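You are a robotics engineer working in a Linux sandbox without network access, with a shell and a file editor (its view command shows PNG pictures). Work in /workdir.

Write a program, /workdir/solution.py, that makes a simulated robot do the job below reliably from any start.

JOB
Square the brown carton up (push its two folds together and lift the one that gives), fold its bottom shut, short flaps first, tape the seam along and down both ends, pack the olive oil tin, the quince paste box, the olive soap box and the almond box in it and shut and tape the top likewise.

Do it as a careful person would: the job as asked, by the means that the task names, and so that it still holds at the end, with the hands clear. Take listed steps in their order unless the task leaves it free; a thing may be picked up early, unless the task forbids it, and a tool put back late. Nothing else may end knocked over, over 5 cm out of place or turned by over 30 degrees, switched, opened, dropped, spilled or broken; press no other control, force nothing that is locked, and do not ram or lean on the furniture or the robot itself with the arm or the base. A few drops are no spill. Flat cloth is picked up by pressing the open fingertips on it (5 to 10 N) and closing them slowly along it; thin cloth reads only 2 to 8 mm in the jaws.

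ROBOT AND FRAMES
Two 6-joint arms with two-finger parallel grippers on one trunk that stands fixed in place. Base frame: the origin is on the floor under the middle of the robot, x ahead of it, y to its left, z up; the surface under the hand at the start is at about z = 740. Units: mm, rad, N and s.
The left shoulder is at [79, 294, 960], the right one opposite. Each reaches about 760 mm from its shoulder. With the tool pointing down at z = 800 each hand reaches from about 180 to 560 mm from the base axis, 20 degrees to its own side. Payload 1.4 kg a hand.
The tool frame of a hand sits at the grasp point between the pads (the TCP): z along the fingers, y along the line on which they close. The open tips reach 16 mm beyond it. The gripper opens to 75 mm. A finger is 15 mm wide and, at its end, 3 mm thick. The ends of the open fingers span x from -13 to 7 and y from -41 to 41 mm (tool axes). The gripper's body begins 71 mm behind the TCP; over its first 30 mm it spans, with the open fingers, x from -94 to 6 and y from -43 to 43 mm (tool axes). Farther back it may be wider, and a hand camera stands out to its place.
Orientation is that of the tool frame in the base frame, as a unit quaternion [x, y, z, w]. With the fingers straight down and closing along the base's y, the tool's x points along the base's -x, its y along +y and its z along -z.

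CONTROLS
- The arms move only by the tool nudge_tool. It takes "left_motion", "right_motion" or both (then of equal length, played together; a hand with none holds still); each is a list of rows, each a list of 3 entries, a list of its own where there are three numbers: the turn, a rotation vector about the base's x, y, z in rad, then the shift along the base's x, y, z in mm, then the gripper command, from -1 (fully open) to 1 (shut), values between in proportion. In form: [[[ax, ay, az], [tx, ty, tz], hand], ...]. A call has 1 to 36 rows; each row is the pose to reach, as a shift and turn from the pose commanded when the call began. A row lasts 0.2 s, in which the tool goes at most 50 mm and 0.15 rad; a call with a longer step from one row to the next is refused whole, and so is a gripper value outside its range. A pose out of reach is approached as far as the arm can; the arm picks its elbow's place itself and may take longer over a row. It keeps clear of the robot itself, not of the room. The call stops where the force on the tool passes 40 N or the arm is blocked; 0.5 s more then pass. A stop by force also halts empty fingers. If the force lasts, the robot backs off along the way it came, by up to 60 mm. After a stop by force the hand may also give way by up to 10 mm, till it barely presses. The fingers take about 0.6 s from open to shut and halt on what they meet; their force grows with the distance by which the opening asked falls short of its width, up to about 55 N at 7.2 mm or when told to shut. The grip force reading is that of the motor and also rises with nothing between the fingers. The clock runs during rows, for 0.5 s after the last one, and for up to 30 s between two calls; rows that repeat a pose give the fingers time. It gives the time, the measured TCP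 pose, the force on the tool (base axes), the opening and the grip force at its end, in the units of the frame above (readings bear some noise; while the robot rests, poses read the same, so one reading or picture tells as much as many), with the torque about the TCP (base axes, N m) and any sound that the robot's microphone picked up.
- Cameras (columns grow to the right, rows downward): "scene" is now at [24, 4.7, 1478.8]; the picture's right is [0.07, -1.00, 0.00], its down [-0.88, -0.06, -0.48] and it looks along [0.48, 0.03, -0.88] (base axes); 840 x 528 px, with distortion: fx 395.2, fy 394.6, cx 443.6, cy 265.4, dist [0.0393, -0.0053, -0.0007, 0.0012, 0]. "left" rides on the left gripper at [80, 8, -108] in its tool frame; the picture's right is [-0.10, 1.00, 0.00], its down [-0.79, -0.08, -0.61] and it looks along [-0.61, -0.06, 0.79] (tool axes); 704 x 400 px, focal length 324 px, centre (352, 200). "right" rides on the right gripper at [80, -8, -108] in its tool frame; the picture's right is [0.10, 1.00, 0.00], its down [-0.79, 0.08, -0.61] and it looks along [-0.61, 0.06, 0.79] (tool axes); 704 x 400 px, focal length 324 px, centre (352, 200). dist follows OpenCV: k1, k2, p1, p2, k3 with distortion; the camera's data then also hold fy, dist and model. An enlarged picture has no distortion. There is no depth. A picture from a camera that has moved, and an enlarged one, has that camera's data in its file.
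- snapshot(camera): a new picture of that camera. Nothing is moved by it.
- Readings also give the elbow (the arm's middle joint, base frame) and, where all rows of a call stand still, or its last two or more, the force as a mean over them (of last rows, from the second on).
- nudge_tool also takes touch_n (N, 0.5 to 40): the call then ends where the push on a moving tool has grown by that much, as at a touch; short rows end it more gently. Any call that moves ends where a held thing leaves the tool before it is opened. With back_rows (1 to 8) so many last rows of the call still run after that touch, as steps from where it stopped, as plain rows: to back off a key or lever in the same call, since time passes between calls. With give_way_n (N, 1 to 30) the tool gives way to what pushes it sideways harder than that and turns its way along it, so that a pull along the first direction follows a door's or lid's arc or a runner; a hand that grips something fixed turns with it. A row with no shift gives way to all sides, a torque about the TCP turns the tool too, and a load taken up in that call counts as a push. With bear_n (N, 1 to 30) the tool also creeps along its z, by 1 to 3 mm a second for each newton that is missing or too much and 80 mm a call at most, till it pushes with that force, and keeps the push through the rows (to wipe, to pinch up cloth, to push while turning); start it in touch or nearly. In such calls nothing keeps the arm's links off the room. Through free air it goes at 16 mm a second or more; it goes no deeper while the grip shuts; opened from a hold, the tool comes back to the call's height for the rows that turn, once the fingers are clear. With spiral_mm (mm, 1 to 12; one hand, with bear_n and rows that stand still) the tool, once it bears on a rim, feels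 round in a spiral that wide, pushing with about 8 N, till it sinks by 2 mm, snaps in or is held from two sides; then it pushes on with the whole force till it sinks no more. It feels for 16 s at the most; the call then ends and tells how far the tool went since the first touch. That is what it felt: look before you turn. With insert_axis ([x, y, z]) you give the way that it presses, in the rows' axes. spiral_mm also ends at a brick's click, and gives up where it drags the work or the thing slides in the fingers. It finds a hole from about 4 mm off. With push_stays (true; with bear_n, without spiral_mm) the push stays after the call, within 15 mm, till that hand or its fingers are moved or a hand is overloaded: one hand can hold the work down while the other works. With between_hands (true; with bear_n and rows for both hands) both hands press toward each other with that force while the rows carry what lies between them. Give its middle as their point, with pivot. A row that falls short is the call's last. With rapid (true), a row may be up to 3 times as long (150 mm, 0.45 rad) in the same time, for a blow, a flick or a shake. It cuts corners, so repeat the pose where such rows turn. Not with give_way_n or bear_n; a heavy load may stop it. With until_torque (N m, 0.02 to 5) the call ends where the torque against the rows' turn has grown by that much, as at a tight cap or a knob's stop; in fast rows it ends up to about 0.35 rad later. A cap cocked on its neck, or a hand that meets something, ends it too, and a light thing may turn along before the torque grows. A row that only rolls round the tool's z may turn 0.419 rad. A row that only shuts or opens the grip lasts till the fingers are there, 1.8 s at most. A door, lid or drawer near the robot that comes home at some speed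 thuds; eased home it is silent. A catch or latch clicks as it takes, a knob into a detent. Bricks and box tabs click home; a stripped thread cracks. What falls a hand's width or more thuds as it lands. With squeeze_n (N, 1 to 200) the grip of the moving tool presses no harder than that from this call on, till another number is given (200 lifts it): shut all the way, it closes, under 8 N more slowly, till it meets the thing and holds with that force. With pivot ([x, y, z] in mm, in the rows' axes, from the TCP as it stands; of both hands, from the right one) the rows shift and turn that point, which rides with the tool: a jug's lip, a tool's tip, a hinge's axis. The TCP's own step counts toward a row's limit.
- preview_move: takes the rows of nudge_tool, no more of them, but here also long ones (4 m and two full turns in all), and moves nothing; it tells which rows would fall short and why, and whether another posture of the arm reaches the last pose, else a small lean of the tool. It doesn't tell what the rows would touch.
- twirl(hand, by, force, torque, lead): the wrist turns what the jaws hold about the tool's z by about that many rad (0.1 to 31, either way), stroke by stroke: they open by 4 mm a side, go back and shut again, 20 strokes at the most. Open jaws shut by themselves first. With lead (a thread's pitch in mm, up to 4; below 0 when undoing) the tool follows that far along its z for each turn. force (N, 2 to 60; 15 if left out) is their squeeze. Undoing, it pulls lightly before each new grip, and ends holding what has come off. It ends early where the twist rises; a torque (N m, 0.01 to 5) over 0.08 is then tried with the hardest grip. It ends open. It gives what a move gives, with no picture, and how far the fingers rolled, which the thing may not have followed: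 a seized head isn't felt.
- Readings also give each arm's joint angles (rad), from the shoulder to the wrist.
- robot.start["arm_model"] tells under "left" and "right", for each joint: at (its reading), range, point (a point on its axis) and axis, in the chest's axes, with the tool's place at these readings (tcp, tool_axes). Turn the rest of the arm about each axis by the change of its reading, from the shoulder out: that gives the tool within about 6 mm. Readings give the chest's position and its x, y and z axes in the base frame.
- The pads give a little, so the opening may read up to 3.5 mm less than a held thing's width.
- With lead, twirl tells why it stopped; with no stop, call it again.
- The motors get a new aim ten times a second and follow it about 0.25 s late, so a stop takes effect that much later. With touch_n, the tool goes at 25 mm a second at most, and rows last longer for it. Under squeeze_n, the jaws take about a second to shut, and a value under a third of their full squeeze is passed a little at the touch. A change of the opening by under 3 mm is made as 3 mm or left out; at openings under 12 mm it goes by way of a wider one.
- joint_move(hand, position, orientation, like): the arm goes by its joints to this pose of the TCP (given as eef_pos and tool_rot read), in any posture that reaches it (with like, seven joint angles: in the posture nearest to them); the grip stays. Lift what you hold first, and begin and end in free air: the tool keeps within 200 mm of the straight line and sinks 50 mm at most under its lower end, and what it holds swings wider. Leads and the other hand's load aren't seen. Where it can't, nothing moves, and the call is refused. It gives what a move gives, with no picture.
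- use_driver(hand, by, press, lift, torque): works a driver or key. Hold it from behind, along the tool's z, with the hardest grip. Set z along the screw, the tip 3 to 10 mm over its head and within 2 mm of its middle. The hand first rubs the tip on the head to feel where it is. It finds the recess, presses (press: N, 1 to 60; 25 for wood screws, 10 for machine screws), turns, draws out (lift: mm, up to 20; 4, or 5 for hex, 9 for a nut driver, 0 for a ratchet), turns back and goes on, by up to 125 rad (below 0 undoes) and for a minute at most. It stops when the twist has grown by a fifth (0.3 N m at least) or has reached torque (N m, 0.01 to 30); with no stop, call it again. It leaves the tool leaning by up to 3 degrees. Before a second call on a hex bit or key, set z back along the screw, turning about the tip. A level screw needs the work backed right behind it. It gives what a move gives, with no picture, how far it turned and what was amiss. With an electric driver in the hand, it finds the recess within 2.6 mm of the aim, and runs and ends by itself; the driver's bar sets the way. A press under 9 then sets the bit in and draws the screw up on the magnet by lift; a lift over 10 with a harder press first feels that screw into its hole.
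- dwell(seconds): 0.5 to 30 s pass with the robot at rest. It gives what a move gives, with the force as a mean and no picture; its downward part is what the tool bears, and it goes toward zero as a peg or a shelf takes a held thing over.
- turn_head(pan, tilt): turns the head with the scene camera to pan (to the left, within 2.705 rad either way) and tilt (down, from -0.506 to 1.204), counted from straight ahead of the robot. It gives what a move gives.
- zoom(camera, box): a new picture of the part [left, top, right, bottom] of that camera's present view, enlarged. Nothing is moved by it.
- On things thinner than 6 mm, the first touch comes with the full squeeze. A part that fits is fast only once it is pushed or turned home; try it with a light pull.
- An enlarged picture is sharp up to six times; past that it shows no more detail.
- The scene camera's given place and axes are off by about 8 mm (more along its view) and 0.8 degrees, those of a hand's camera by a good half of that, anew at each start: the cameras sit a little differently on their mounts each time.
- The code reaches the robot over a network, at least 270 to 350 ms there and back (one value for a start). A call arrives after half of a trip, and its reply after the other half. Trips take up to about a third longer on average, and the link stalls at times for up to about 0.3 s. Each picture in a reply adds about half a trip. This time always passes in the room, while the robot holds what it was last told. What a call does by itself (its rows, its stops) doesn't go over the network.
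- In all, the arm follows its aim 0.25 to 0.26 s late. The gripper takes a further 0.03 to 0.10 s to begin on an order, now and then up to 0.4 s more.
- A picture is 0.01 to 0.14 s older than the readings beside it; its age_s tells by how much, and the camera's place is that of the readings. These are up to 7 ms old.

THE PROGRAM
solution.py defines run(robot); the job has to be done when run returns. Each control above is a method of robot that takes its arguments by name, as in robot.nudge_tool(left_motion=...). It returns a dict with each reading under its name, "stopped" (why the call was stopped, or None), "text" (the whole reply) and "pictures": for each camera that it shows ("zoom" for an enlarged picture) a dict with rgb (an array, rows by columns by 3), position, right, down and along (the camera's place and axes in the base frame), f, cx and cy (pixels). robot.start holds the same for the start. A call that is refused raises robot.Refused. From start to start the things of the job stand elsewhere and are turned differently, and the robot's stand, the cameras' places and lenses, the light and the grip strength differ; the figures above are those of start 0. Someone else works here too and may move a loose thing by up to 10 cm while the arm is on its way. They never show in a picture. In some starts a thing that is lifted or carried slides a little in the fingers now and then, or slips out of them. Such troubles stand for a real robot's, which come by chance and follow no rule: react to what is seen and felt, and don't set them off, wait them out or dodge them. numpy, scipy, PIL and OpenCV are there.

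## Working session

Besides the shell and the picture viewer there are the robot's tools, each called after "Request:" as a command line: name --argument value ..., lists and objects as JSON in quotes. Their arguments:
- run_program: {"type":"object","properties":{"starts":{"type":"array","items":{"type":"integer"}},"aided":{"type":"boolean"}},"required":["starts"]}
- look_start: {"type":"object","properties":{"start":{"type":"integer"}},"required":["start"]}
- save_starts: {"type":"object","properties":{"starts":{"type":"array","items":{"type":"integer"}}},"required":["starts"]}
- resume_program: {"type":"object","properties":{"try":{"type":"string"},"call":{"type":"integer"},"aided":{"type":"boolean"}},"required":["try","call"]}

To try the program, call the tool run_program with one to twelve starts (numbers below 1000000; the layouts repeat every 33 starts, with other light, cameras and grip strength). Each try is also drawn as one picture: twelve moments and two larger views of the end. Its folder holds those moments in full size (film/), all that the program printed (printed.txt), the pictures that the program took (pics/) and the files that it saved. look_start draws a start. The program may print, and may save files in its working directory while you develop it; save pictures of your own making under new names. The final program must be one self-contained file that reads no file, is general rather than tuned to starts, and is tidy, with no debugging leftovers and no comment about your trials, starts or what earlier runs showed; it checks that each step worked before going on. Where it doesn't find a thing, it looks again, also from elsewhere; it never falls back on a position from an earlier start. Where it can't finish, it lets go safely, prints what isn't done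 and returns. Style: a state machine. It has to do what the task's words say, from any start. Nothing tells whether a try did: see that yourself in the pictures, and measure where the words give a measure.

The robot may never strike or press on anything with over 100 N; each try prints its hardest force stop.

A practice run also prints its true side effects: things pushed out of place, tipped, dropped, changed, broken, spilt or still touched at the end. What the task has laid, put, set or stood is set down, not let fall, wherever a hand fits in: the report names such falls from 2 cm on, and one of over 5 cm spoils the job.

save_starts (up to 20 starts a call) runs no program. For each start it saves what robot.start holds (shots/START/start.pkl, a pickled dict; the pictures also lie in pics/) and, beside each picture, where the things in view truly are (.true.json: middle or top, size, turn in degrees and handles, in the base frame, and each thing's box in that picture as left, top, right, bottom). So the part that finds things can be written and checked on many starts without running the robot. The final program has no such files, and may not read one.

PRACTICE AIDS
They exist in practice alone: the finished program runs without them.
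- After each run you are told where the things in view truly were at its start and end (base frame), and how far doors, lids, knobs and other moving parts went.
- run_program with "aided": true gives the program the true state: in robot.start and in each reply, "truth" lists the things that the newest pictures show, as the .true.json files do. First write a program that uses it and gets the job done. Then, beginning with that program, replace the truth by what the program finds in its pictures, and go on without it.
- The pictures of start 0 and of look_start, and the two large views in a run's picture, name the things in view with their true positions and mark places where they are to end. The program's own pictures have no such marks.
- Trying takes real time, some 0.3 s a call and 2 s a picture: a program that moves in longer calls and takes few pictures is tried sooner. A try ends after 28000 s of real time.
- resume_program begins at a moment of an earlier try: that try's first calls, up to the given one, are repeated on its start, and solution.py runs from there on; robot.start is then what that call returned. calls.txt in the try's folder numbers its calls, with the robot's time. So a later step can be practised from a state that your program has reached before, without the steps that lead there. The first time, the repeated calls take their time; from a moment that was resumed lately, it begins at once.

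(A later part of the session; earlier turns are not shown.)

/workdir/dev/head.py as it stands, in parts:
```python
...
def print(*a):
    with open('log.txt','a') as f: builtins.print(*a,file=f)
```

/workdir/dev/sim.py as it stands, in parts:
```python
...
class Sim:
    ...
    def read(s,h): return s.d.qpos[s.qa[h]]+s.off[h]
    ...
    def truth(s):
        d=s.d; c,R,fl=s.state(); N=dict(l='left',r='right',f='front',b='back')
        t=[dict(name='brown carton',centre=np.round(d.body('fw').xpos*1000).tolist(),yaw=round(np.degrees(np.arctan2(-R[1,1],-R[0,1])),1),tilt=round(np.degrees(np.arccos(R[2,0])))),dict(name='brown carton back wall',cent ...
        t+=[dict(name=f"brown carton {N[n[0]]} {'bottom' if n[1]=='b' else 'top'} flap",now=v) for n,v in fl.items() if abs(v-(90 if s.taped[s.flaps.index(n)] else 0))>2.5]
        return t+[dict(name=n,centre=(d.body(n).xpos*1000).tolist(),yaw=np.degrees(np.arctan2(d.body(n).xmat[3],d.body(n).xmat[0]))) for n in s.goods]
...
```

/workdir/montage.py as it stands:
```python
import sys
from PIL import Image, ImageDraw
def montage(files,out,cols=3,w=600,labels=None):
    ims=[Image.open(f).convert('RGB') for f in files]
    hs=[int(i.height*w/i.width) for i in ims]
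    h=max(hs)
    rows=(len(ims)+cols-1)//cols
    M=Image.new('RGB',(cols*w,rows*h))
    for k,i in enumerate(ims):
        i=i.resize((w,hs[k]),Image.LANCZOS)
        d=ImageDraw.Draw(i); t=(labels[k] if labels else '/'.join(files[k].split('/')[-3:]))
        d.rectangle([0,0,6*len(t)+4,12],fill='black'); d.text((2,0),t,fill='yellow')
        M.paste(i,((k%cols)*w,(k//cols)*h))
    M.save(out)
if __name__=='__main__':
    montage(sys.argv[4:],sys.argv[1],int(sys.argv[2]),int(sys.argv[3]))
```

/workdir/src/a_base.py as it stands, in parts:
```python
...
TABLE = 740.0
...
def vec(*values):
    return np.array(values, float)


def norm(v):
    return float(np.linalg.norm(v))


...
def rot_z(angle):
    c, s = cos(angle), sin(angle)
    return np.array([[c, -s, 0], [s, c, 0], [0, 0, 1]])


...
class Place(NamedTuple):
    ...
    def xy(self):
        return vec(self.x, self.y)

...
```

Request:
run_program --starts '[1,4,7,10,13,16,19,22]' --aided true

```text
start 1: the program ran to its end; ended at 15 s after 11 calls; force stops 0; side effects: none; picture: runs/085_start1/film.png
truly, at the start (base frame, mm): brown carton middle [496.0, -195.0, 742.0], turned -76.0 degrees; olive oil tin middle [690.0, -1.0, 759.0], turned -112.0 degrees; brown carton inside top [453.0, -205.0, 818.0], turned -76.0 degrees; quince paste box middle [633.0, 166.0, 756.0], turned 180.0 degrees; olive soap box middle [511.0, 106.0, 755.0], turned 140.0 degrees; almond box middle [580.0, 0.0, 759.0], turned -174.0 degrees; brown carton left bottom flap middle [405.0, -181.0, 748.0], turned to 0.0 degrees (shut 90.0, open 0.0); brown carton front bottom flap middle [410.0, -216.0, 742.0], turned to 0.0 degrees (shut 90.0, open 0.0); brown carton back bottom flap middle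 [445.0, -361.0, 751.0], turned to 0.0 degrees (shut 90.0, open 0.0); brown carton left wall middle [488.0, -161.0, 748.0], turned to 2.0 degrees (shut 90.0, open 0.0); brown carton back wall middle [531.0, -340.0, 751.0], turned to 178.0 degrees (shut 90.0, open 0.0); brown carton left top flap middle [571.0, -141.0, 748.0], turned to 0.0 degrees (shut 90.0, open 0.0); brown carton front top flap middle [583.0, -174.0, 742.0], turned to 0.0 degrees (shut 90.0, open 0.0); brown carton back top flap middle [618.0, -320.0, 751.0], turned to 0.0 degrees (shut 90.0, open 0.0); spindle block middle [500.0, 688.0, 755.0], turned -90.0 degrees
truly, at the end (base frame, mm): brown carton middle [496.0, -195.0, 742.0], turned -76.0 degrees; olive oil tin middle [690.0, -1.0, 759.0], turned -112.0 degrees; brown carton inside top [453.0, -205.0, 818.0], turned -76.0 degrees; quince paste box middle [633.0, 166.0, 756.0], turned 180.0 degrees; olive soap box middle [511.0, 106.0, 755.0], turned 140.0 degrees; almond box middle [580.0, 0.0, 759.0], turned -174.0 degrees; brown carton back bottom flap middle [445.0, -361.0, 751.0], turned to 0.0 degrees (shut 90.0, open 0.0); brown carton right bottom flap middle [457.0, -395.0, 744.0], turned to -0.0 degrees (shut 90.0, open 0.0); spindle block middle [500.0, 688.0, 755.0], turned -90.0 degrees; brown carton back wall middle [531.0, -340.0, 751.0], turned to 178.0 degrees (shut 90.0, open 0.0); brown carton front bottom flap middle [410.0, -216.0, 742.0], turned to 0.0 degrees (shut 90.0, open 0.0)
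truly, parts that move: brown carton left bottom flap turns from 90 (shut) to 0 (open) degrees: 0 at the start, 0 to 0 on the way, 0 at the end; brown carton front bottom flap turns from 90 (shut) to 0 (open) degrees: 0 at the start, 0 to 0 on the way, 0 at the end; brown carton back bottom flap turns from 90 (shut) to 0 (open) degrees: 0 at the start, 0 to 0 on the way, 0 at the end; brown carton left wall turns from 90 (shut) to 0 (open) degrees: 2 at the start, 2 to 2 on the way, 2 at the end; brown carton back wall turns from 90 (shut) to 0 (open) degrees: 178 at the start, 178 to 178 on the way, 178 at the end; brown carton left top flap turns from 90 (shut) to 0 (open) degrees: 0 at the start, 0 to 0 on the way, 0 at the end; brown carton front top flap turns from 90 (shut) to 0 (open) degrees: 0 at the start, 0 to 0 on the way, 0 at the end; brown carton back top flap turns from 90 (shut) to 0 (open) degrees: 0 at the start, 0 to 0 on the way, 0 at the end

start 4: the program ran to its end; ended at 14 s after 11 calls; force stops 0; side effects: none; picture: runs/085_start4/film.png
truly, at the start (base frame, mm): brown carton middle [379.0, -308.0, 742.0], turned -71.0 degrees; olive oil tin middle [398.0, -88.0, 759.0], turned 80.0 degrees; brown carton inside top [337.0, -322.0, 818.0], turned -71.0 degrees; quince paste box middle [445.0, 65.0, 756.0], turned -12.0 degrees; olive soap box middle [560.0, 125.0, 755.0], turned -59.0 degrees; almond box middle [325.0, 64.0, 759.0], turned -83.0 degrees; brown carton left bottom flap middle [287.0, -301.0, 748.0], turned to 0.0 degrees (shut 90.0, open 0.0); brown carton front bottom flap middle [295.0, -336.0, 742.0], turned to 0.0 degrees (shut 90.0, open 0.0); brown carton left wall middle [368.0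, -274.0, 748.0], turned to 2.0 degrees (shut 90.0, open 0.0); brown carton left top flap middle [448.0, -247.0, 748.0], turned to 0.0 degrees (shut 90.0, open 0.0); brown carton back bottom flap middle [343.0, -478.0, 751.0], turned to 0.0 degrees (shut 90.0, open 0.0); brown carton front top flap middle [463.0, -279.0, 742.0], turned to 0.0 degrees (shut 90.0, open 0.0); brown carton back wall middle [427.0, -450.0, 751.0], turned to 178.0 degrees (shut 90.0, open 0.0); brown carton back top flap middle [511.0, -421.0, 751.0], turned to 0.0 degrees (shut 90.0, open 0.0); spindle block middle [400.0, 688.0, 755.0], turned -90.0 degrees; steel press disc middle [560.0, 696.0, 806.0], turned 0.0 degrees
truly, at the end (base frame, mm): brown carton middle [379.0, -308.0, 742.0], turned -71.0 degrees; olive oil tin middle [398.0, -88.0, 759.0], turned 80.0 degrees; brown carton inside top [337.0, -322.0, 818.0], turned -71.0 degrees; quince paste box middle [445.0, 65.0, 756.0], turned -12.0 degrees; olive soap box middle [560.0, 125.0, 755.0], turned -59.0 degrees; almond box middle [325.0, 64.0, 759.0], turned -83.0 degrees; brown carton back bottom flap middle [343.0, -478.0, 751.0], turned to 0.0 degrees (shut 90.0, open 0.0); brown carton back wall middle [427.0, -450.0, 751.0], turned to 178.0 degrees (shut 90.0, open 0.0); brown carton front bottom flap middle [295.0, -336.0, 742.0], turned to 0.0 degrees (shut 90.0, open 0.0); brown carton left bottom flap middle [287.0, -301.0, 748.0], turned to 0.0 degrees (shut 90.0, open 0.0); spindle block middle [400.0, 688.0, 755.0], turned -90.0 degrees; brown carton left wall middle [368.0, -274.0, 748.0], turned to 2.0 degrees (shut 90.0, open 0.0); brown carton back top flap middle [511.0, -421.0, 751.0], turned to 0.0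 degrees (shut 90.0, open 0.0); steel press disc middle [560.0, 696.0, 806.0], turned 0.0 degrees; brown carton front top flap middle [463.0, -279.0, 742.0], turned to 0.0 degrees (shut 90.0, open 0.0); brown carton left top flap middle [448.0, -247.0, 748.0], turned to 0.0 degrees (shut 90.0, open 0.0)
truly, parts that move: brown carton left bottom flap turns from 90 (shut) to 0 (open) degrees: 0 at the start, 0 to 0 on the way, 0 at the end; brown carton front bottom flap turns from 90 (shut) to 0 (open) degrees: 0 at the start, 0 to 0 on the way, 0 at the end; brown carton left wall turns from 90 (shut) to 0 (open) degrees: 2 at the start, 2 to 2 on the way, 2 at the end; brown carton left top flap turns from 90 (shut) to 0 (open) degrees: 0 at the start, 0 to 0 on the way, 0 at the end; brown carton back bottom flap turns from 90 (shut) to 0 (open) degrees: 0 at the start, 0 to 0 on the way, 0 at the end; brown carton front top flap turns from 90 (shut) to 0 (open) degrees: 0 at the start, 0 to 0 on the way, 0 at the end; brown carton back wall turns from 90 (shut) to 0 (open) degrees: 178 at the start, 178 to 178 on the way, 178 at the end; brown carton back top flap turns from 90 (shut) to 0 (open) degrees: 0 at the start, 0 to 0 on the way, 0 at the end

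start 7: the program ran to its end; ended at 14 s after 11 calls; force stops 0; side effects: none; picture: runs/085_start7/film.png
truly, at the start (base frame, mm): brown carton middle [504.0, -216.0, 742.0], turned -82.0 degrees; olive oil tin middle [524.0, 6.0, 759.0], turned -154.0 degrees; brown carton inside top [460.0, -222.0, 818.0], turned -82.0 degrees; quince paste box middle [373.0, -42.0, 756.0], turned 93.0 degrees; olive soap box middle [651.0, 128.0, 755.0], turned -102.0 degrees; almond box middle [461.0, 166.0, 759.0], turned -160.0 degrees; brown carton left bottom flap middle [415.0, -193.0, 748.0], turned to 0.0 degrees (shut 90.0, open 0.0); brown carton front bottom flap middle [416.0, -228.0, 742.0], turned to 0.0 degrees (shut 90.0, open 0.0); brown carton back bottom flap middle [436.0, -376.0, 751.0], turned to 0.0 degrees (shut 90.0, open 0.0); brown carton left wall middle [499.0, -181.0, 748.0], turned to 2.0 degrees (shut 90.0, open 0.0); brown carton back wall middle [524.0, -365.0, 751.0], turned to 178.0 degrees (shut 90.0, open 0.0); brown carton left top flap middle [583.0, -170.0, 748.0], turned to 0.0 degrees (shut 90.0, open 0.0); spindle block middle [450.0, 738.0, 755.0], turned -90.0 degrees; brown carton front top flap middle [592.0, -204.0, 742.0], turned to 0.0 degrees (shut 90.0, open 0.0); brown carton back top flap middle [612.0, -353.0, 751.0], turned to 0.0 degrees (shut 90.0, open 0.0); steel press disc middle [610.0, 746.0, 806.0], turned 0.0 degrees
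truly, at the end (base frame, mm): brown carton middle [504.0, -216.0, 742.0], turned -82.0 degrees; olive oil tin middle [524.0, 6.0, 759.0], turned -154.0 degrees; brown carton inside top [460.0, -222.0, 818.0], turned -82.0 degrees; quince paste box middle [373.0, -42.0, 756.0], turned 93.0 degrees; olive soap box middle [651.0, 128.0, 755.0], turned -102.0 degrees; almond box middle [461.0, 166.0, 759.0], turned -160.0 degrees; brown carton right bottom flap middle [444.0, -411.0, 744.0], turned to -0.0 degrees (shut 90.0, open 0.0); brown carton back bottom flap middle [436.0, -376.0, 751.0], turned to 0.0 degrees (shut 90.0, open 0.0); spindle block middle [450.0, 738.0, 755.0], turned -90.0 degrees; brown carton back wall middle [524.0, -365.0, 751.0], turned to 178.0 degrees (shut 90.0, open 0.0); green tape gun middle [553.0, -593.0, 769.0], turned 5.0 degrees; brown carton front bottom flap middle [416.0, -228.0, 742.0], turned to 0.0 degrees (shut 90.0, open 0.0)
truly, parts that move: brown carton left bottom flap turns from 90 (shut) to 0 (open) degrees: 0 at the start, 0 to 0 on the way, 0 at the end; brown carton front bottom flap turns from 90 (shut) to 0 (open) degrees: 0 at the start, 0 to 0 on the way, 0 at the end; brown carton back bottom flap turns from 90 (shut) to 0 (open) degrees: 0 at the start, 0 to 0 on the way, 0 at the end; brown carton left wall turns from 90 (shut) to 0 (open) degrees: 2 at the start, 2 to 2 on the way, 2 at the end; brown carton back wall turns from 90 (shut) to 0 (open) degrees: 178 at the start, 178 to 178 on the way, 178 at the end; brown carton left top flap turns from 90 (shut) to 0 (open) degrees: 0 at the start, 0 to 0 on the way, 0 at the end; brown carton front top flap turns from 90 (shut) to 0 (open) degrees: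 0 at the start, 0 to 0 on the way, 0 at the end; brown carton back top flap turns from 90 (shut) to 0 (open) degrees: 0 at the start, 0 to 0 on the way, 0 at the end

start 10: the program ran to its end; ended at 15 s after 11 calls; force stops 0; side effects: none; picture: runs/085_start10/film.png
truly, at the start (base frame, mm): brown carton middle [434.0, -272.0, 742.0], turned -72.0 degrees; olive oil tin middle [327.0, -34.0, 759.0], turned 110.0 degrees; brown carton inside top [391.0, -285.0, 818.0], turned -72.0 degrees; quince paste box middle [420.0, 84.0, 756.0], turned -177.0 degrees; olive soap box middle [444.0, -45.0, 755.0], turned -142.0 degrees; almond box middle [645.0, 124.0, 759.0], turned -169.0 degrees; brown carton left bottom flap middle [342.0, -264.0, 748.0], turned to 0.0 degrees (shut 90.0, open 0.0); brown carton front bottom flap middle [349.0, -299.0, 742.0], turned to 0.0 degrees (shut 90.0, open 0.0); brown carton left wall middle [423.0, -238.0, 748.0], turned to 2.0 degrees (shut 90.0, open 0.0); brown carton back bottom flap middle [395.0, -442.0, 751.0], turned to 0.0 degrees (shut 90.0, open 0.0); brown carton left top flap middle [504.0, -212.0, 748.0], turned to 0.0 degrees (shut 90.0, open 0.0); brown carton back wall middle [480.0, -414.0, 751.0], turned to 178.0 degrees (shut 90.0, open 0.0); brown carton front top flap middle [518.0, -244.0, 742.0], turned to 0.0 degrees (shut 90.0, open 0.0); brown carton back top flap middle [564.0, -387.0, 751.0], turned to 0.0 degrees (shut 90.0, open 0.0); spindle block middle [400.0, 738.0, 755.0], turned -90.0 degrees
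truly, at the end (base frame, mm): brown carton middle [434.0, -272.0, 742.0], turned -72.0 degrees; olive oil tin middle [327.0, -34.0, 759.0], turned 110.0 degrees; brown carton inside top [391.0, -285.0, 818.0], turned -72.0 degrees; quince paste box middle [420.0, 84.0, 756.0], turned -177.0 degrees; olive soap box middle [444.0, -45.0, 755.0], turned -142.0 degrees; almond box middle [645.0, 124.0, 759.0], turned -169.0 degrees; brown carton back bottom flap middle [395.0, -442.0, 751.0], turned to 0.0 degrees (shut 90.0, open 0.0); brown carton front bottom flap middle [349.0, -299.0, 742.0], turned to 0.0 degrees (shut 90.0, open 0.0); brown carton back wall middle [480.0, -414.0, 751.0], turned to 178.0 degrees (shut 90.0, open 0.0); brown carton left bottom flap middle [342.0, -264.0, 748.0], turned to 0.0 degrees (shut 90.0, open 0.0); spindle block middle [400.0, 738.0, 755.0], turned -90.0 degrees; brown carton left wall middle [423.0, -238.0, 748.0], turned to 2.0 degrees (shut 90.0, open 0.0); brown carton back top flap middle [564.0, -387.0, 751.0], turned to 0.0 degrees (shut 90.0, open 0.0)
truly, parts that move: brown carton left bottom flap turns from 90 (shut) to 0 (open) degrees: 0 at the start, 0 to 0 on the way, 0 at the end; brown carton front bottom flap turns from 90 (shut) to 0 (open) degrees: 0 at the start, 0 to 0 on the way, 0 at the end; brown carton left wall turns from 90 (shut) to 0 (open) degrees: 2 at the start, 2 to 2 on the way, 2 at the end; brown carton back bottom flap turns from 90 (shut) to 0 (open) degrees: 0 at the start, 0 to 0 on the way, 0 at the end; brown carton left top flap turns from 90 (shut) to 0 (open) degrees: 0 at the start, 0 to 0 on the way, 0 at the end; brown carton back wall turns from 90 (shut) to 0 (open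) degrees: 178 at the start, 178 to 178 on the way, 178 at the end; brown carton front top flap turns from 90 (shut) to 0 (open) degrees: 0 at the start, 0 to 0 on the way, 0 at the end; brown carton back top flap turns from 90 (shut) to 0 (open) degrees: 0 at the start, 0 to 0 on the way, 0 at the end

start 13: the program ran to its end; ended at 14 s after 11 calls; force stops 0; side effects: none; picture: runs/085_start13/film.png
truly, at the start (base frame, mm): brown carton middle [457.0, -290.0, 742.0], turned -10.0 degrees; olive oil tin middle [421.0, -42.0, 759.0], turned -13.0 degrees; brown carton inside top [450.0, -334.0, 818.0], turned -10.0 degrees; quince paste box middle [428.0, 132.0, 756.0], turned -56.0 degrees; olive soap box middle [635.0, 111.0, 755.0], turned 115.0 degrees; almond box middle [619.0, -86.0, 759.0], turned -66.0 degrees; brown carton left wall middle [423.0, -284.0, 748.0], turned to 2.0 degrees (shut 90.0, open 0.0); brown carton left bottom flap middle [408.0, -367.0, 748.0], turned to 0.0 degrees (shut 90.0, open 0.0); brown carton left top flap middle [437.0, -200.0, 748.0], turned to 0.0 degrees (shut 90.0, open 0.0); brown carton front bottom flap middle [442.0, -377.0, 742.0], turned to 0.0 degrees (shut 90.0, open 0.0); brown carton front top flap middle [473.0, -202.0, 742.0], turned to 0.0 degrees (shut 90.0, open 0.0); spindle block middle [450.0, 688.0, 755.0], turned -90.0 degrees; brown carton back wall middle [605.0, -315.0, 751.0], turned to 178.0 degrees (shut 90.0, open 0.0); brown carton back bottom flap middle [590.0, -403.0, 751.0], turned to 0.0 degrees (shut 90.0, open 0.0); brown carton back top flap middle [620.0, -228.0, 751.0], turned to 0.0 degrees (shut 90.0, open 0.0); brown carton right top flap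 middle [654.0, -238.0, 744.0], turned to -0.0 degrees (shut 90.0, open 0.0)
truly, at the end (base frame, mm): brown carton middle [457.0, -290.0, 742.0], turned -10.0 degrees; olive oil tin middle [421.0, -42.0, 759.0], turned -13.0 degrees; brown carton inside top [450.0, -334.0, 818.0], turned -10.0 degrees; quince paste box middle [428.0, 132.0, 756.0], turned -56.0 degrees; olive soap box middle [635.0, 111.0, 755.0], turned 115.0 degrees; almond box middle [619.0, -86.0, 759.0], turned -66.0 degrees; brown carton left bottom flap middle [408.0, -367.0, 748.0], turned to 0.0 degrees (shut 90.0, open 0.0); brown carton front bottom flap middle [442.0, -377.0, 742.0], turned to 0.0 degrees (shut 90.0, open 0.0); spindle block middle [450.0, 688.0, 755.0], turned -90.0 degrees; brown carton left wall middle [423.0, -284.0, 748.0], turned to 2.0 degrees (shut 90.0, open 0.0)
truly, parts that move: brown carton left wall turns from 90 (shut) to 0 (open) degrees: 2 at the start, 2 to 2 on the way, 2 at the end; brown carton left bottom flap turns from 90 (shut) to 0 (open) degrees: 0 at the start, 0 to 0 on the way, 0 at the end; brown carton left top flap turns from 90 (shut) to 0 (open) degrees: 0 at the start, 0 to 0 on the way, 0 at the end; brown carton front bottom flap turns from 90 (shut) to 0 (open) degrees: 0 at the start, 0 to 0 on the way, 0 at the end; brown carton front top flap turns from 90 (shut) to 0 (open) degrees: 0 at the start, 0 to 0 on the way, 0 at the end; brown carton back wall turns from 90 (shut) to 0 (open) degrees: 178 at the start, 178 to 178 on the way, 178 at the end; brown carton back bottom flap turns from 90 (shut) to 0 (open) degrees: 0 at the start, 0 to 0 on the way, 0 at the end; brown carton back top flap turns from 90 (shut) to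 0 (open) degrees: 0 at the start, 0 to 0 on the way, 0 at the end

start 16: the program ran to its end; ended at 15 s after 11 calls; force stops 0; side effects: none; picture: runs/085_start16/film.png
truly, at the start (base frame, mm): brown carton middle [506.0, -241.0, 742.0], turned -57.0 degrees; olive oil tin middle [441.0, 41.0, 759.0], turned 102.0 degrees; brown carton inside top [469.0, -266.0, 818.0], turned -57.0 degrees; quince paste box middle [452.0, 245.0, 756.0], turned -177.0 degrees; olive soap box middle [577.0, 193.0, 755.0], turned 56.0 degrees; almond box middle [715.0, 23.0, 759.0], turned -134.0 degrees; brown carton left bottom flap middle [416.0, -259.0, 748.0], turned to 0.0 degrees (shut 90.0, open 0.0); brown carton front bottom flap middle [432.0, -290.0, 742.0], turned to 0.0 degrees (shut 90.0, open 0.0); brown carton left wall middle [487.0, -212.0, 748.0], turned to 2.0 degrees (shut 90.0, open 0.0); brown carton left top flap middle [558.0, -165.0, 748.0], turned to 0.0 degrees (shut 90.0, open 0.0); brown carton back bottom flap middle [514.0, -415.0, 751.0], turned to 0.0 degrees (shut 90.0, open 0.0); brown carton front top flap middle [581.0, -193.0, 742.0], turned to 0.0 degrees (shut 90.0, open 0.0); brown carton back wall middle [589.0, -367.0, 751.0], turned to 178.0 degrees (shut 90.0, open 0.0); brown carton back top flap middle [663.0, -318.0, 751.0], turned to 0.0 degrees (shut 90.0, open 0.0)
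truly, at the end (base frame, mm): brown carton middle [506.0, -241.0, 742.0], turned -57.0 degrees; olive oil tin middle [441.0, 41.0, 759.0], turned 102.0 degrees; brown carton inside top [469.0, -266.0, 818.0], turned -57.0 degrees; quince paste box middle [452.0, 245.0, 756.0], turned -177.0 degrees; olive soap box middle [577.0, 193.0, 755.0], turned 56.0 degrees; almond box middle [715.0, 23.0, 759.0], turned -134.0 degrees; brown carton back bottom flap middle [514.0, -415.0, 751.0], turned to 0.0 degrees (shut 90.0, open 0.0); brown carton front bottom flap middle [432.0, -290.0, 742.0], turned to 0.0 degrees (shut 90.0, open 0.0); brown carton left bottom flap middle [416.0, -259.0, 748.0], turned to 0.0 degrees (shut 90.0, open 0.0); brown carton right bottom flap middle [537.0, -443.0, 744.0], turned to -0.0 degrees (shut 90.0, open 0.0)
truly, parts that move: brown carton left bottom flap turns from 90 (shut) to 0 (open) degrees: 0 at the start, 0 to 0 on the way, 0 at the end; brown carton front bottom flap turns from 90 (shut) to 0 (open) degrees: 0 at the start, 0 to 0 on the way, 0 at the end; brown carton left wall turns from 90 (shut) to 0 (open) degrees: 2 at the start, 2 to 2 on the way, 2 at the end; brown carton left top flap turns from 90 (shut) to 0 (open) degrees: 0 at the start, 0 to 0 on the way, 0 at the end; brown carton back bottom flap turns from 90 (shut) to 0 (open) degrees: 0 at the start, 0 to 0 on the way, 0 at the end; brown carton front top flap turns from 90 (shut) to 0 (open) degrees: 0 at the start, 0 to 0 on the way, 0 at the end; brown carton back wall turns from 90 (shut) to 0 (open) degrees: 178 at the start, 178 to 178 on the way, 178 at the end; brown carton back top flap turns from 90 (shut) to 0 (open) degrees: 0 at the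 start, 0 to 0 on the way, 0 at the end

start 19: the program ran to its end; ended at 14 s after 11 calls; force stops 0; side effects: none; picture: runs/085_start19/film.png
truly, at the start (base frame, mm): brown carton middle [442.0, -222.0, 742.0], turned -10.0 degrees; olive oil tin middle [370.0, 86.0, 759.0], turned 179.0 degrees; brown carton inside top [434.0, -266.0, 818.0], turned -10.0 degrees; quince paste box middle [456.0, 183.0, 756.0], turned 2.0 degrees; olive soap box middle [496.0, 20.0, 755.0], turned 129.0 degrees; almond box middle [610.0, 126.0, 759.0], turned 71.0 degrees; brown carton left wall middle [408.0, -216.0, 748.0], turned to 2.0 degrees (shut 90.0, open 0.0); brown carton left top flap middle [422.0, -132.0, 748.0], turned to 0.0 degrees (shut 90.0, open 0.0); brown carton left bottom flap middle [393.0, -299.0, 748.0], turned to 0.0 degrees (shut 90.0, open 0.0); brown carton front top flap middle [458.0, -134.0, 742.0], turned to 0.0 degrees (shut 90.0, open 0.0); brown carton front bottom flap middle [427.0, -309.0, 742.0], turned to 0.0 degrees (shut 90.0, open 0.0); brown carton back wall middle [590.0, -248.0, 751.0], turned to 178.0 degrees (shut 90.0, open 0.0); brown carton back top flap middle [605.0, -160.0, 751.0], turned to 0.0 degrees (shut 90.0, open 0.0); brown carton back bottom flap middle [574.0, -335.0, 751.0], turned to 0.0 degrees (shut 90.0, open 0.0); spindle block middle [400.0, 788.0, 755.0], turned -90.0 degrees; brown carton right top flap middle [639.0, -170.0, 744.0], turned to -0.0 degrees (shut 90.0, open 0.0)
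truly, at the end (base frame, mm): brown carton middle [442.0, -222.0, 742.0], turned -10.0 degrees; olive oil tin middle [370.0, 86.0, 759.0], turned 179.0 degrees; brown carton inside top [434.0, -266.0, 818.0], turned -10.0 degrees; quince paste box middle [456.0, 183.0, 756.0], turned 2.0 degrees; olive soap box middle [496.0, 20.0, 755.0], turned 129.0 degrees; almond box middle [610.0, 126.0, 759.0], turned 71.0 degrees; brown carton left bottom flap middle [393.0, -299.0, 748.0], turned to 0.0 degrees (shut 90.0, open 0.0); brown carton front bottom flap middle [427.0, -309.0, 742.0], turned to 0.0 degrees (shut 90.0, open 0.0); green tape gun middle [544.0, -509.0, 769.0], turned 12.0 degrees; brown carton left wall middle [408.0, -216.0, 748.0], turned to 2.0 degrees (shut 90.0, open 0.0); spindle block middle [400.0, 788.0, 755.0], turned -90.0 degrees
truly, parts that move: brown carton left wall turns from 90 (shut) to 0 (open) degrees: 2 at the start, 2 to 2 on the way, 2 at the end; brown carton left top flap turns from 90 (shut) to 0 (open) degrees: 0 at the start, 0 to 0 on the way, 0 at the end; brown carton left bottom flap turns from 90 (shut) to 0 (open) degrees: 0 at the start, 0 to 0 on the way, 0 at the end; brown carton front top flap turns from 90 (shut) to 0 (open) degrees: 0 at the start, 0 to 0 on the way, 0 at the end; brown carton front bottom flap turns from 90 (shut) to 0 (open) degrees: 0 at the start, 0 to 0 on the way, 0 at the end; brown carton back wall turns from 90 (shut) to 0 (open) degrees: 178 at the start, 178 to 178 on the way, 178 at the end; brown carton back top flap turns from 90 (shut) to 0 (open) degrees: 0 at the start, 0 to 0 on the way, 0 at the end; brown carton back bottom flap turns from 90 (shut) to 0 (open) degrees: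 0 at the start, 0 to 0 on the way, 0 at the end

start 22: the program ran to its end; ended at 14 s after 11 calls; force stops 0; side effects: none; picture: runs/085_start22/film.png
truly, at the start (base frame, mm): brown carton middle [462.0, -104.0, 742.0], turned -73.0 degrees; olive oil tin middle [455.0, 107.0, 759.0], turned -118.0 degrees; brown carton inside top [420.0, -117.0, 818.0], turned -73.0 degrees; quince paste box middle [678.0, 207.0, 756.0], turned -84.0 degrees; olive soap box middle [604.0, 51.0, 755.0], turned 16.0 degrees; almond box middle [562.0, 264.0, 759.0], turned -84.0 degrees; brown carton left bottom flap middle [371.0, -96.0, 748.0], turned to 0.0 degrees (shut 90.0, open 0.0); brown carton front bottom flap middle [377.0, -130.0, 742.0], turned to 0.0 degrees (shut 90.0, open 0.0); brown carton left wall middle [452.0, -71.0, 748.0], turned to 2.0 degrees (shut 90.0, open 0.0); brown carton back bottom flap middle [421.0, -274.0, 751.0], turned to 0.0 degrees (shut 90.0, open 0.0); brown carton back wall middle [506.0, -248.0, 751.0], turned to 178.0 degrees (shut 90.0, open 0.0); brown carton left top flap middle [533.0, -46.0, 748.0], turned to 0.0 degrees (shut 90.0, open 0.0); brown carton front top flap middle [547.0, -79.0, 742.0], turned to 0.0 degrees (shut 90.0, open 0.0); brown carton back top flap middle [591.0, -222.0, 751.0], turned to 0.0 degrees (shut 90.0, open 0.0)
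truly, at the end (base frame, mm): brown carton middle [462.0, -104.0, 742.0], turned -73.0 degrees; olive oil tin middle [455.0, 107.0, 759.0], turned -118.0 degrees; brown carton inside top [420.0, -117.0, 818.0], turned -73.0 degrees; quince paste box middle [678.0, 207.0, 756.0], turned -84.0 degrees; olive soap box middle [604.0, 51.0, 755.0], turned 16.0 degrees; almond box middle [562.0, 264.0, 759.0], turned -84.0 degrees; brown carton back bottom flap middle [421.0, -274.0, 751.0], turned to 0.0 degrees (shut 90.0, open 0.0); green tape gun middle [539.0, -453.0, 769.0], turned -4.0 degrees
truly, parts that move: brown carton left bottom flap turns from 90 (shut) to 0 (open) degrees: 0 at the start, 0 to 0 on the way, 0 at the end; brown carton front bottom flap turns from 90 (shut) to 0 (open) degrees: 0 at the start, 0 to 0 on the way, 0 at the end; brown carton left wall turns from 90 (shut) to 0 (open) degrees: 2 at the start, 2 to 2 on the way, 2 at the end; brown carton back bottom flap turns from 90 (shut) to 0 (open) degrees: 0 at the start, 0 to 0 on the way, 0 at the end; brown carton back wall turns from 90 (shut) to 0 (open) degrees: 178 at the start, 178 to 178 on the way, 178 at the end; brown carton left top flap turns from 90 (shut) to 0 (open) degrees: 0 at the start, 0 to 0 on the way, 0 at the end; brown carton front top flap turns from 90 (shut) to 0 (open) degrees: 0 at the start, 0 to 0 on the way, 0 at the end; brown carton back top flap turns from 90 (shut) to 0 (open) degrees: 0 at the start, 0 to 0 on the way, 0 at the end
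```

```bash
cd /workdir; ls runs | tail -8; ls runs/$(ls runs | tail -1)/pics
```

```text
085_start1
085_start10
085_start13
085_start16
085_start19
085_start22
085_start4
085_start7
000_left.json
000_left.png
000_right.json
000_right.png
000_scene.json
000_scene.png
003_scene.json
003_scene.png
005_scene.json
005_scene.png
007_scene.json
007_scene.png
009_scene.json
009_scene.png
011_scene.json
011_scene.png
```

```bash
cd /workdir; python3 montage.py m.png 3 640 runs/085_start{1,4,7,10,13,16,19,22}/pics/011_scene.png runs/085_start1/pics/003_scene.png
```

```text
Traceback (most recent call last):
  File "/workdir/montage.py", line 16, in <module>
    montage(sys.argv[4:],sys.argv[1],int(sys.argv[2]),int(sys.argv[3]))
    ~~~~~~~^^^^^^^^^^^^^^^^^^^^^^^^^^^^^^^^^^^^^^^^^^^^^^^^^^^^^^^^^^^^
  File "/workdir/montage.py", line 4, in montage
    ims=[Image.open(f).convert('RGB') for f in files]
         ~~~~~~~~~~^^^
FileNotFoundError: [Errno 2] No such file or directory: 'runs/085_start1/pics/011_scene.png'
```

View /workdir/m.png

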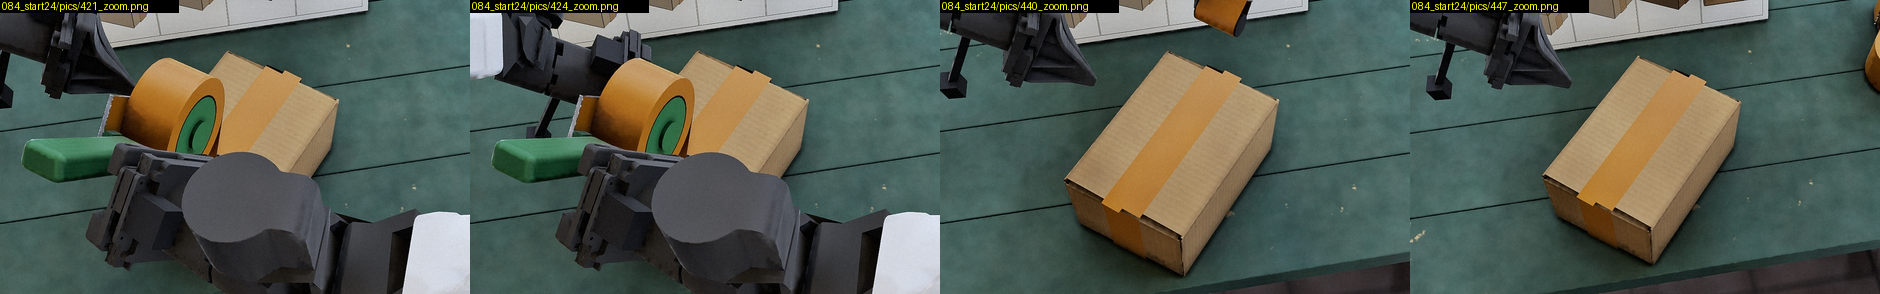

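```bash
cd /workdir; ls runs/085_start1/pics/*.png; cat runs/085_start1/calls.txt; python3 montage.py m.png 3 640 $(for s in 1 4 7 10 13 16 19 22; do ls runs/085_start$s/pics/*_scene.png | tail -1; done) $(ls runs/085_start1/pics/*_scene.png | sed -n 2p)
```

```text
runs/085_start1/pics/000_left.png
runs/085_start1/pics/000_right.png
runs/085_start1/pics/000_scene.png
runs/085_start1/pics/004_scene.png
runs/085_start1/pics/006_scene.png
runs/085_start1/pics/008_scene.png
runs/085_start1/pics/010_scene.png
runs/085_start1/pics/012_scene.png
1 3.3 s nudge_tool
2 5.1 s turn_head
3 5.5 s snapshot
4 7.7 s turn_head
5 8.1 s snapshot
6 10.0 s turn_head
7 10.4 s snapshot
8 12.2 s turn_head
9 12.5 s snapshot
10 14.2 s turn_head
11 14.5 s snapshot
```

View /workdir/m.png

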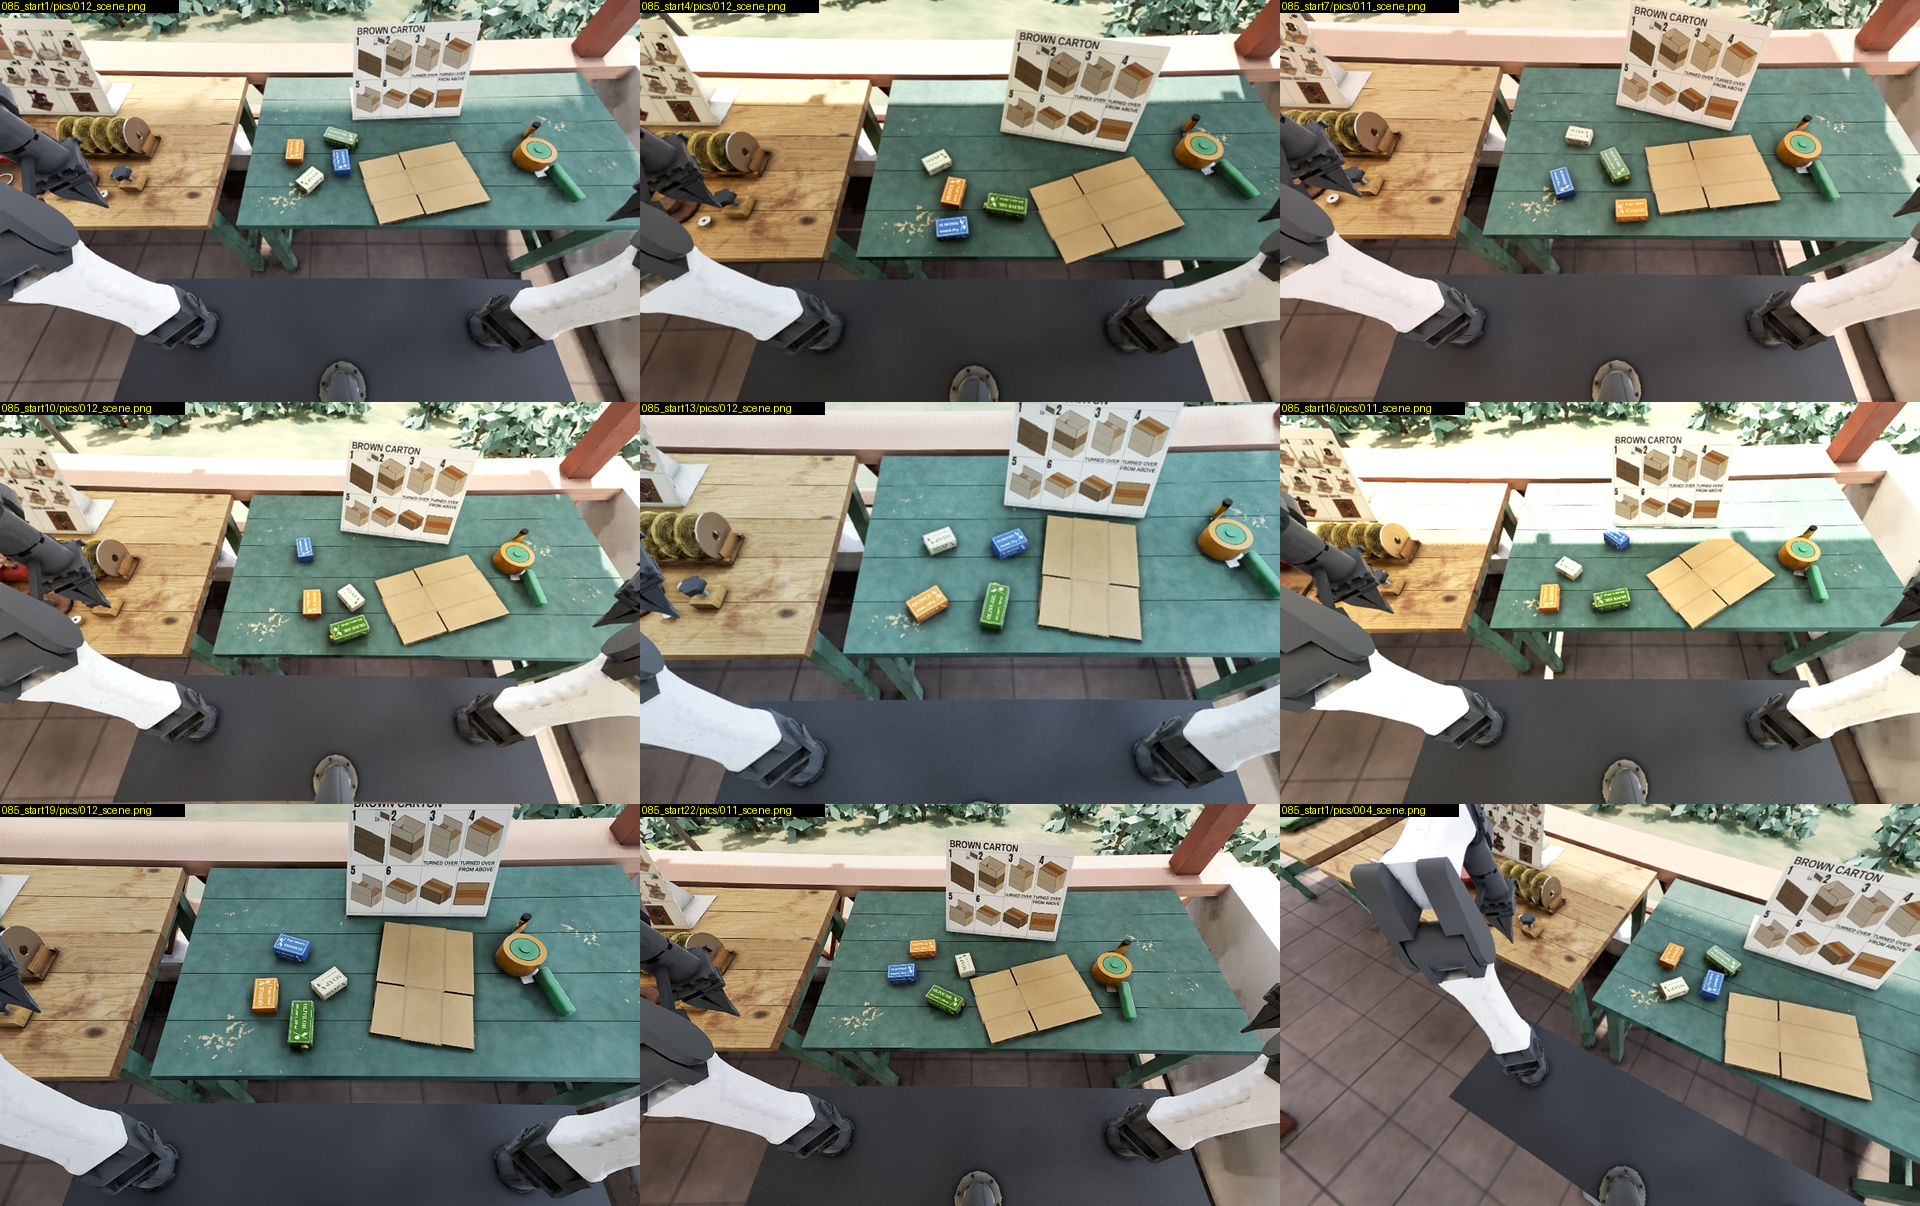

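```bash
cd /workdir; for f in runs/085_start1/pics/*_scene.json; do cat $f | cut -c1-200; echo; done; cat > src/b_pic.py <<'E'


# ---------------------------------------------------------------------------------------------- pictures

class Picture:
    """A picture with its camera. `mount` corrects the camera's pose: a shift and a turn in its own axes."""

    def __init__(self, data, mount=np.zeros(6)):
        self.data = data
        self.rgb = np.asarray(data['rgb'])
        axes = np.array([data['right'], data['down'], data['along']], float).T
        self.eye = vec(*data['position']) + axes @ mount[:3]
        self.axes = axes @ Rotation.from_rotvec(mount[3:], degrees=True).as_matrix()
        self.focal = vec(data['f'], data.get('fy') or data['f'])
        self.centre = vec(data['cx'], data['cy'])
        self.lens = vec(*(data.get('dist') or [0] * 5))

    def project(self, points):
        d = (np.asarray(points) - self.eye) @ self.axes
        x, y = (np.clip(d[..., k] / np.maximum(d[..., 2], 1), -2, 2) for k in (0, 1))
        k1, k2, p1, p2, k3 = self.lens
        r = x * x + y * y
        scale = 1 + r * (k1 + r * (k2 + r * k3))
        return self.centre + self.focal * np.stack([x * scale + 2 * p1 * x * y + p2 * (r + 2 * x * x),
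                                                    y * scale + p1 * (r + 2 * y * y) + 2 * p2 * x * y], -1)

    def rays(self, pixels):
        flat = cv2.undistortPoints(((np.reshape(pixels, (-1, 1, 2)) - self.centre) / self.focal), np.eye(3), self.lens)
        return np.c_[flat[:, 0], np.ones(len(flat))] @ self.axes.T

    def on_level(self, pixels, z):
        rays = self.rays(pixels)
        return self.eye + rays * (z - self.eye[2]) / rays[:, 2:]

    def inside(self, pixels, border=1):
        return np.all((pixels >= border) & (pixels < vec(*self.rgb.shape[1::-1]) - 1 - border), -1)

    def sample(self, points, image=None):
        """The picture's colours (or another image's values) at points in space; black outside."""
        pixels = self.project(points).astype(np.float32)
        flat = pixels.reshape(-1, pixels.shape[-2], 2)
        values = cv2.remap(self.rgb if image is None else image, flat, None, cv2.INTER_LINEAR)
        return values.reshape(pixels.shape[:-1] + values.shape[2:])


class Grid:
    """A raster over the table, seen from above: rows run toward the robot and columns to its right."""

    def __init__(self, far, near, left, right, step):
        self.corner, self.step = vec(far, left), step
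        self.xy = np.stack(np.meshgrid(np.arange(far, near, -step), np.arange(left, right, -step), indexing='ij'), -1)

    def level(self, z):
        return np.concatenate([self.xy, np.full(self.xy.shape[:2] + (1,), z)], -1)

    def point(self, pixels):
        return self.corner - np.asarray(pixels, float)[..., ::-1] * self.step

    def pixel(self, xy):
        return ((self.corner - np.asarray(xy)[..., :2]) / self.step)[..., ::-1]
E
cat > dev/h.py <<'E'
import sys,json,glob,os,re,time,importlib
sys.path.insert(0,'/workdir')
import numpy as np, cv2
from PIL import Image
np.set_printoptions(suppress=True,precision=1,linewidth=170)
def src(*parts):
    g=sys._getframe(1).f_globals
    for p in parts: exec(compile(open(f'/workdir/src/{p}.py').read(),f'/workdir/src/{p}.py','exec'),g)
def load(path):
    p=json.load(open(path.replace('.png','.json'))); p['rgb']=np.array(Image.open(path).convert('RGB')); return p
def save(ims,cols=3,name='/workdir/m.png',w=None):
    if w: ims=[cv2.resize(i,(w,int(i.shape[0]*w/i.shape[1])),interpolation=cv2.INTER_AREA) for i in ims]
    ims=[np.dstack([i]*3) if i.ndim==2 else i for i in ims]
    H=max(i.shape[0] for i in ims);W=max(i.shape[1] for i in ims)
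    M=np.zeros((H*((len(ims)+cols-1)//cols),W*cols,3),np.uint8)
    for k,i in enumerate(ims): M[k//cols*H:k//cols*H+i.shape[0],k%cols*W:k%cols*W+i.shape[1]]=i
    Image.fromarray(M).save(name)
def label(im,t,at=(3,12)):
    im=np.ascontiguousarray(im); cv2.putText(im,str(t),at,0,0.42,(0,0,0),3); cv2.putText(im,str(t),at,0,0.42,(255,255,0),1); return im
def layout(i):
    o={}
    for f in sorted(glob.glob(f'/workdir/shots/{i%33}/pics/*.true.json')):
        for x in json.load(open(f))['things']: o[x['name']]=x
    return o
E
cat > dev/t_cal.py <<'E'
from h import *
src('a_base','b_pic')
G=Grid(950,180,500,-700,2)
def texture(p):
    top=p.sample(G.level(TABLE)).astype(np.float32)
    g=np.log(top.mean(2)+8)
    return top,np.clip(128+300*(cv2.GaussianBlur(g,(0,0),1)-cv2.GaussianBlur(g,(0,0),6)),0,255).astype(np.uint8)
def tracks(a,b):
    (ta,ga),(tb,gb)=texture(a),texture(b)
    green=(ta[...,1]>ta[...,0]*1.12)&(ta[...,2]>ta[...,0]*1.05)&(ta[...,1]>ta[...,2]*0.95)
    ok=cv2.blur(green.astype(np.float32),(17,17))>0.8
    ok&=a.inside(a.project(G.level(TABLE)),15)&b.inside(b.project(G.level(TABLE)),15)
    c=cv2.goodFeaturesToTrack(ga,400,0.02,6,mask=ok.astype(np.uint8),blockSize=7)
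    d,st,_=cv2.calcOpticalFlowPyrLK(ga,gb,c,None,winSize=(17,17),maxLevel=2)
    e,st2,_=cv2.calcOpticalFlowPyrLK(gb,ga,d,None,winSize=(17,17),maxLevel=2)
    k=(st&st2).ravel().astype(bool)&(np.linalg.norm((e-c)[:,0],axis=1)<0.3)
    f=lambda p,c:p.project(np.c_[G.point(c[k,0]),np.full(k.sum(),TABLE)])
    return f(a,c),f(b,d)
def calibrate(ds):
    ps=[Picture(d) for d in ds]; T=[tracks(ps[0],p) for p in ps[1:]]
    def res(m):
        a=Picture(ds[0],m); r=[(Picture(d,m).project(a.on_level(u,TABLE))-v).ravel() for d,(u,v) in zip(ds[1:],T)]
        return np.concatenate(r+[m/vec(8,8,12,1,1,1)*0.3])
    s=least_squares(res,np.zeros(6),loss='soft_l1',f_scale=0.3); s=least_squares(res,s.x,loss='cauchy',f_scale=0.3)
    return s.x,[len(t[0]) for t in T],np.median(np.abs(s.fun))
def corners(t):
    C=np.array([[a,b,c] for a in(-1,1) for b in(-1,1) for c in(-1,1)])*np.array(t['size'])/2
    return C@rot_z(t['yaw']).T+t['centre']
def boxerr(p,T):
    D=[]
    for t in T:
        if t['name'].endswith('box') and 'box' in t:
            uv=p.project(corners(t)); d=np.array(t['box'])-np.r_[uv.min(0),uv.max(0)]; D.append([(d[0]+d[2])/2,(d[1]+d[3])/2])
    return np.mean(D,0)
if __name__=='__main__':
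  for d in sorted(glob.glob('/workdir/runs/085*')):
    ds=[load(f) for f in sorted(glob.glob(d+'/pics/*_scene.png'))[1:]]; T=json.load(open(d+'/truth.json'))
    tr=T[-1][2]; tr=tr if isinstance(tr,list) else tr['things']
    o=d[-8:]+str(boxerr(Picture(ds[-1]),tr))
    for sel in ([4,0,1,2,3],[4,0,1,2],[4,0,2]):
        m,n,r=calibrate([ds[k] for k in sel]); o+=f' | {m[:3]}{m[3:]*10} {r:.2f} {boxerr(Picture(ds[-1],m),tr)}'
    print(o,n)
E
python3 dev/t_cal.py
```

```text
{"position": [31.7, -6.9, 1486.9], "right": [-0.0888, -0.996, 0.0], "down": [-0.8164, 0.0728, -0.5729], "along": [0.5706, -0.0509, -0.8196], "f": 334.6, "cx": 443.6, "cy": 265.4, "fy": 334.1, "dist": 

{"position": [15.7, 33.7, 1478.9], "right": [0.4792, -0.8777, 0.0], "down": [-0.7694, -0.4201, -0.4812], "along": [0.4223, 0.2306, -0.8766], "f": 334.6, "cx": 443.6, "cy": 265.4, "fy": 334.1, "dist": 

{"position": [15.7, -33.7, 1478.9], "right": [-0.4794, -0.8776, 0.0], "down": [-0.7693, 0.4203, -0.4812], "along": [0.4223, -0.2307, -0.8766], "f": 334.6, "cx": 443.6, "cy": 265.4, "fy": 334.1, "dist"

{"position": [44.5, -0.0, 1504.7], "right": [-0.0004, -1.0, 0.0], "down": [-0.6819, 0.0003, -0.7315], "along": [0.7315, -0.0003, -0.6819], "f": 334.6, "cx": 443.6, "cy": 265.4, "fy": 334.1, "dist": [0

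{"position": [13.7, -0.0, 1470.4], "right": [-0.0004, -1.0, 0.0], "down": [-0.9319, 0.0004, -0.3628], "along": [0.3628, -0.0001, -0.9319], "f": 334.6, "cx": 443.6, "cy": 265.4, "fy": 334.1, "dist": [0

{"position": [24.2, -0.0, 1478.8], "right": [-0.0004, -1.0, 0.0], "down": [-0.8773, 0.0003, -0.48], "along": [0.48, -0.0002, -0.8773], "f": 334.6, "cx": 443.6, "cy": 265.4, "fy": 334.1, "dist": [0.039

5_start1nan | [-2.5  0.2  6.8][ 2.5 -4.9  0.5] 0.15 nan | [-2.3 -0.1  7. ][ 2.2 -5.   0.5] 0.15 nan | [-2.4  0.1  6.9][ 2.4 -4.9  0.5] 0.15 nan [44, 51]
_start10nan | [ 7.5 -7.6  0.3][-5.1 -3.2 -5.5] 0.18 nan | [ 7.7 -7.6  0.4][-5.1 -3.2 -5.3] 0.18 nan | [ 7.7 -7.4  0.3][-5.1 -3.2 -5.3] 0.15 nan [47, 53]
_start13nan | [  0.5  -4.6 -18.3][ 0.9 -1.4  1.7] 0.20 nan | [  0.5  -5.  -18.2][ 0.6 -1.4  1.7] 0.22 nan | [ -0.5  -4.9 -18.3][ 0.7 -0.9  1.7] 0.20 nan [57, 56]
_start16nan | [-2.1 -2.7 -2.5][ 3.4 -9.2  2.3] 0.17 nan | [-2.6 -2.8 -2.4][ 3.2 -8.9  2.3] 0.15 nan | [-2.7 -3.1 -2.2][ 2.6 -8.9  2.3] 0.15 nan [25, 32]
_start19nan | [6.8 0.4 9.1][ 4.4 -1.7 -0. ] 0.15 nan | [6.9 0.3 9.2][ 4.3 -1.6  0.1] 0.17 nan | [7.  0.2 9.3][ 4.1 -1.7  0.1] 0.16 nan [64, 72]
_start22nan | [ 2.  -2.   1.8][ 8.6 -2.9 -3. ] 0.17 nan | [ 2.2 -2.   2. ][ 8.6 -3.  -2.9] 0.19 nan | [ 2.7 -1.5  1.8][ 9.3 -3.2 -2.9] 0.17 nan [50, 69]
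5_start4nan | [11.5 -3.2 -6.2][-7.9 -1.7  2.1] 0.15 nan | [11.5 -3.1 -6.2][-7.8 -1.7  2.1] 0.16 nan | [11.1 -2.7 -6.4][-7.4 -1.3  2.1] 0.15 nan [61, 52]
5_start7nan | [-1.8  8.4  2.7][-7.3  4.3 -3.8] 0.15 nan | [-2.1  8.6  2.6][-7.2  4.5 -3.8] 0.16 nan | [-2.1  9.4  2.4][-6.4  4.6 -3.8] 0.16 nan [49, 62]
numpy/_core/fromnumeric.py:3860: RuntimeWarning: Mean of empty slice.
  return _methods._mean(a, axis=axis, dtype=dtype,
numpy/_core/_methods.py:144: RuntimeWarning: invalid value encountered in scalar divide
  ret = ret.dtype.type(ret / rcount)
```

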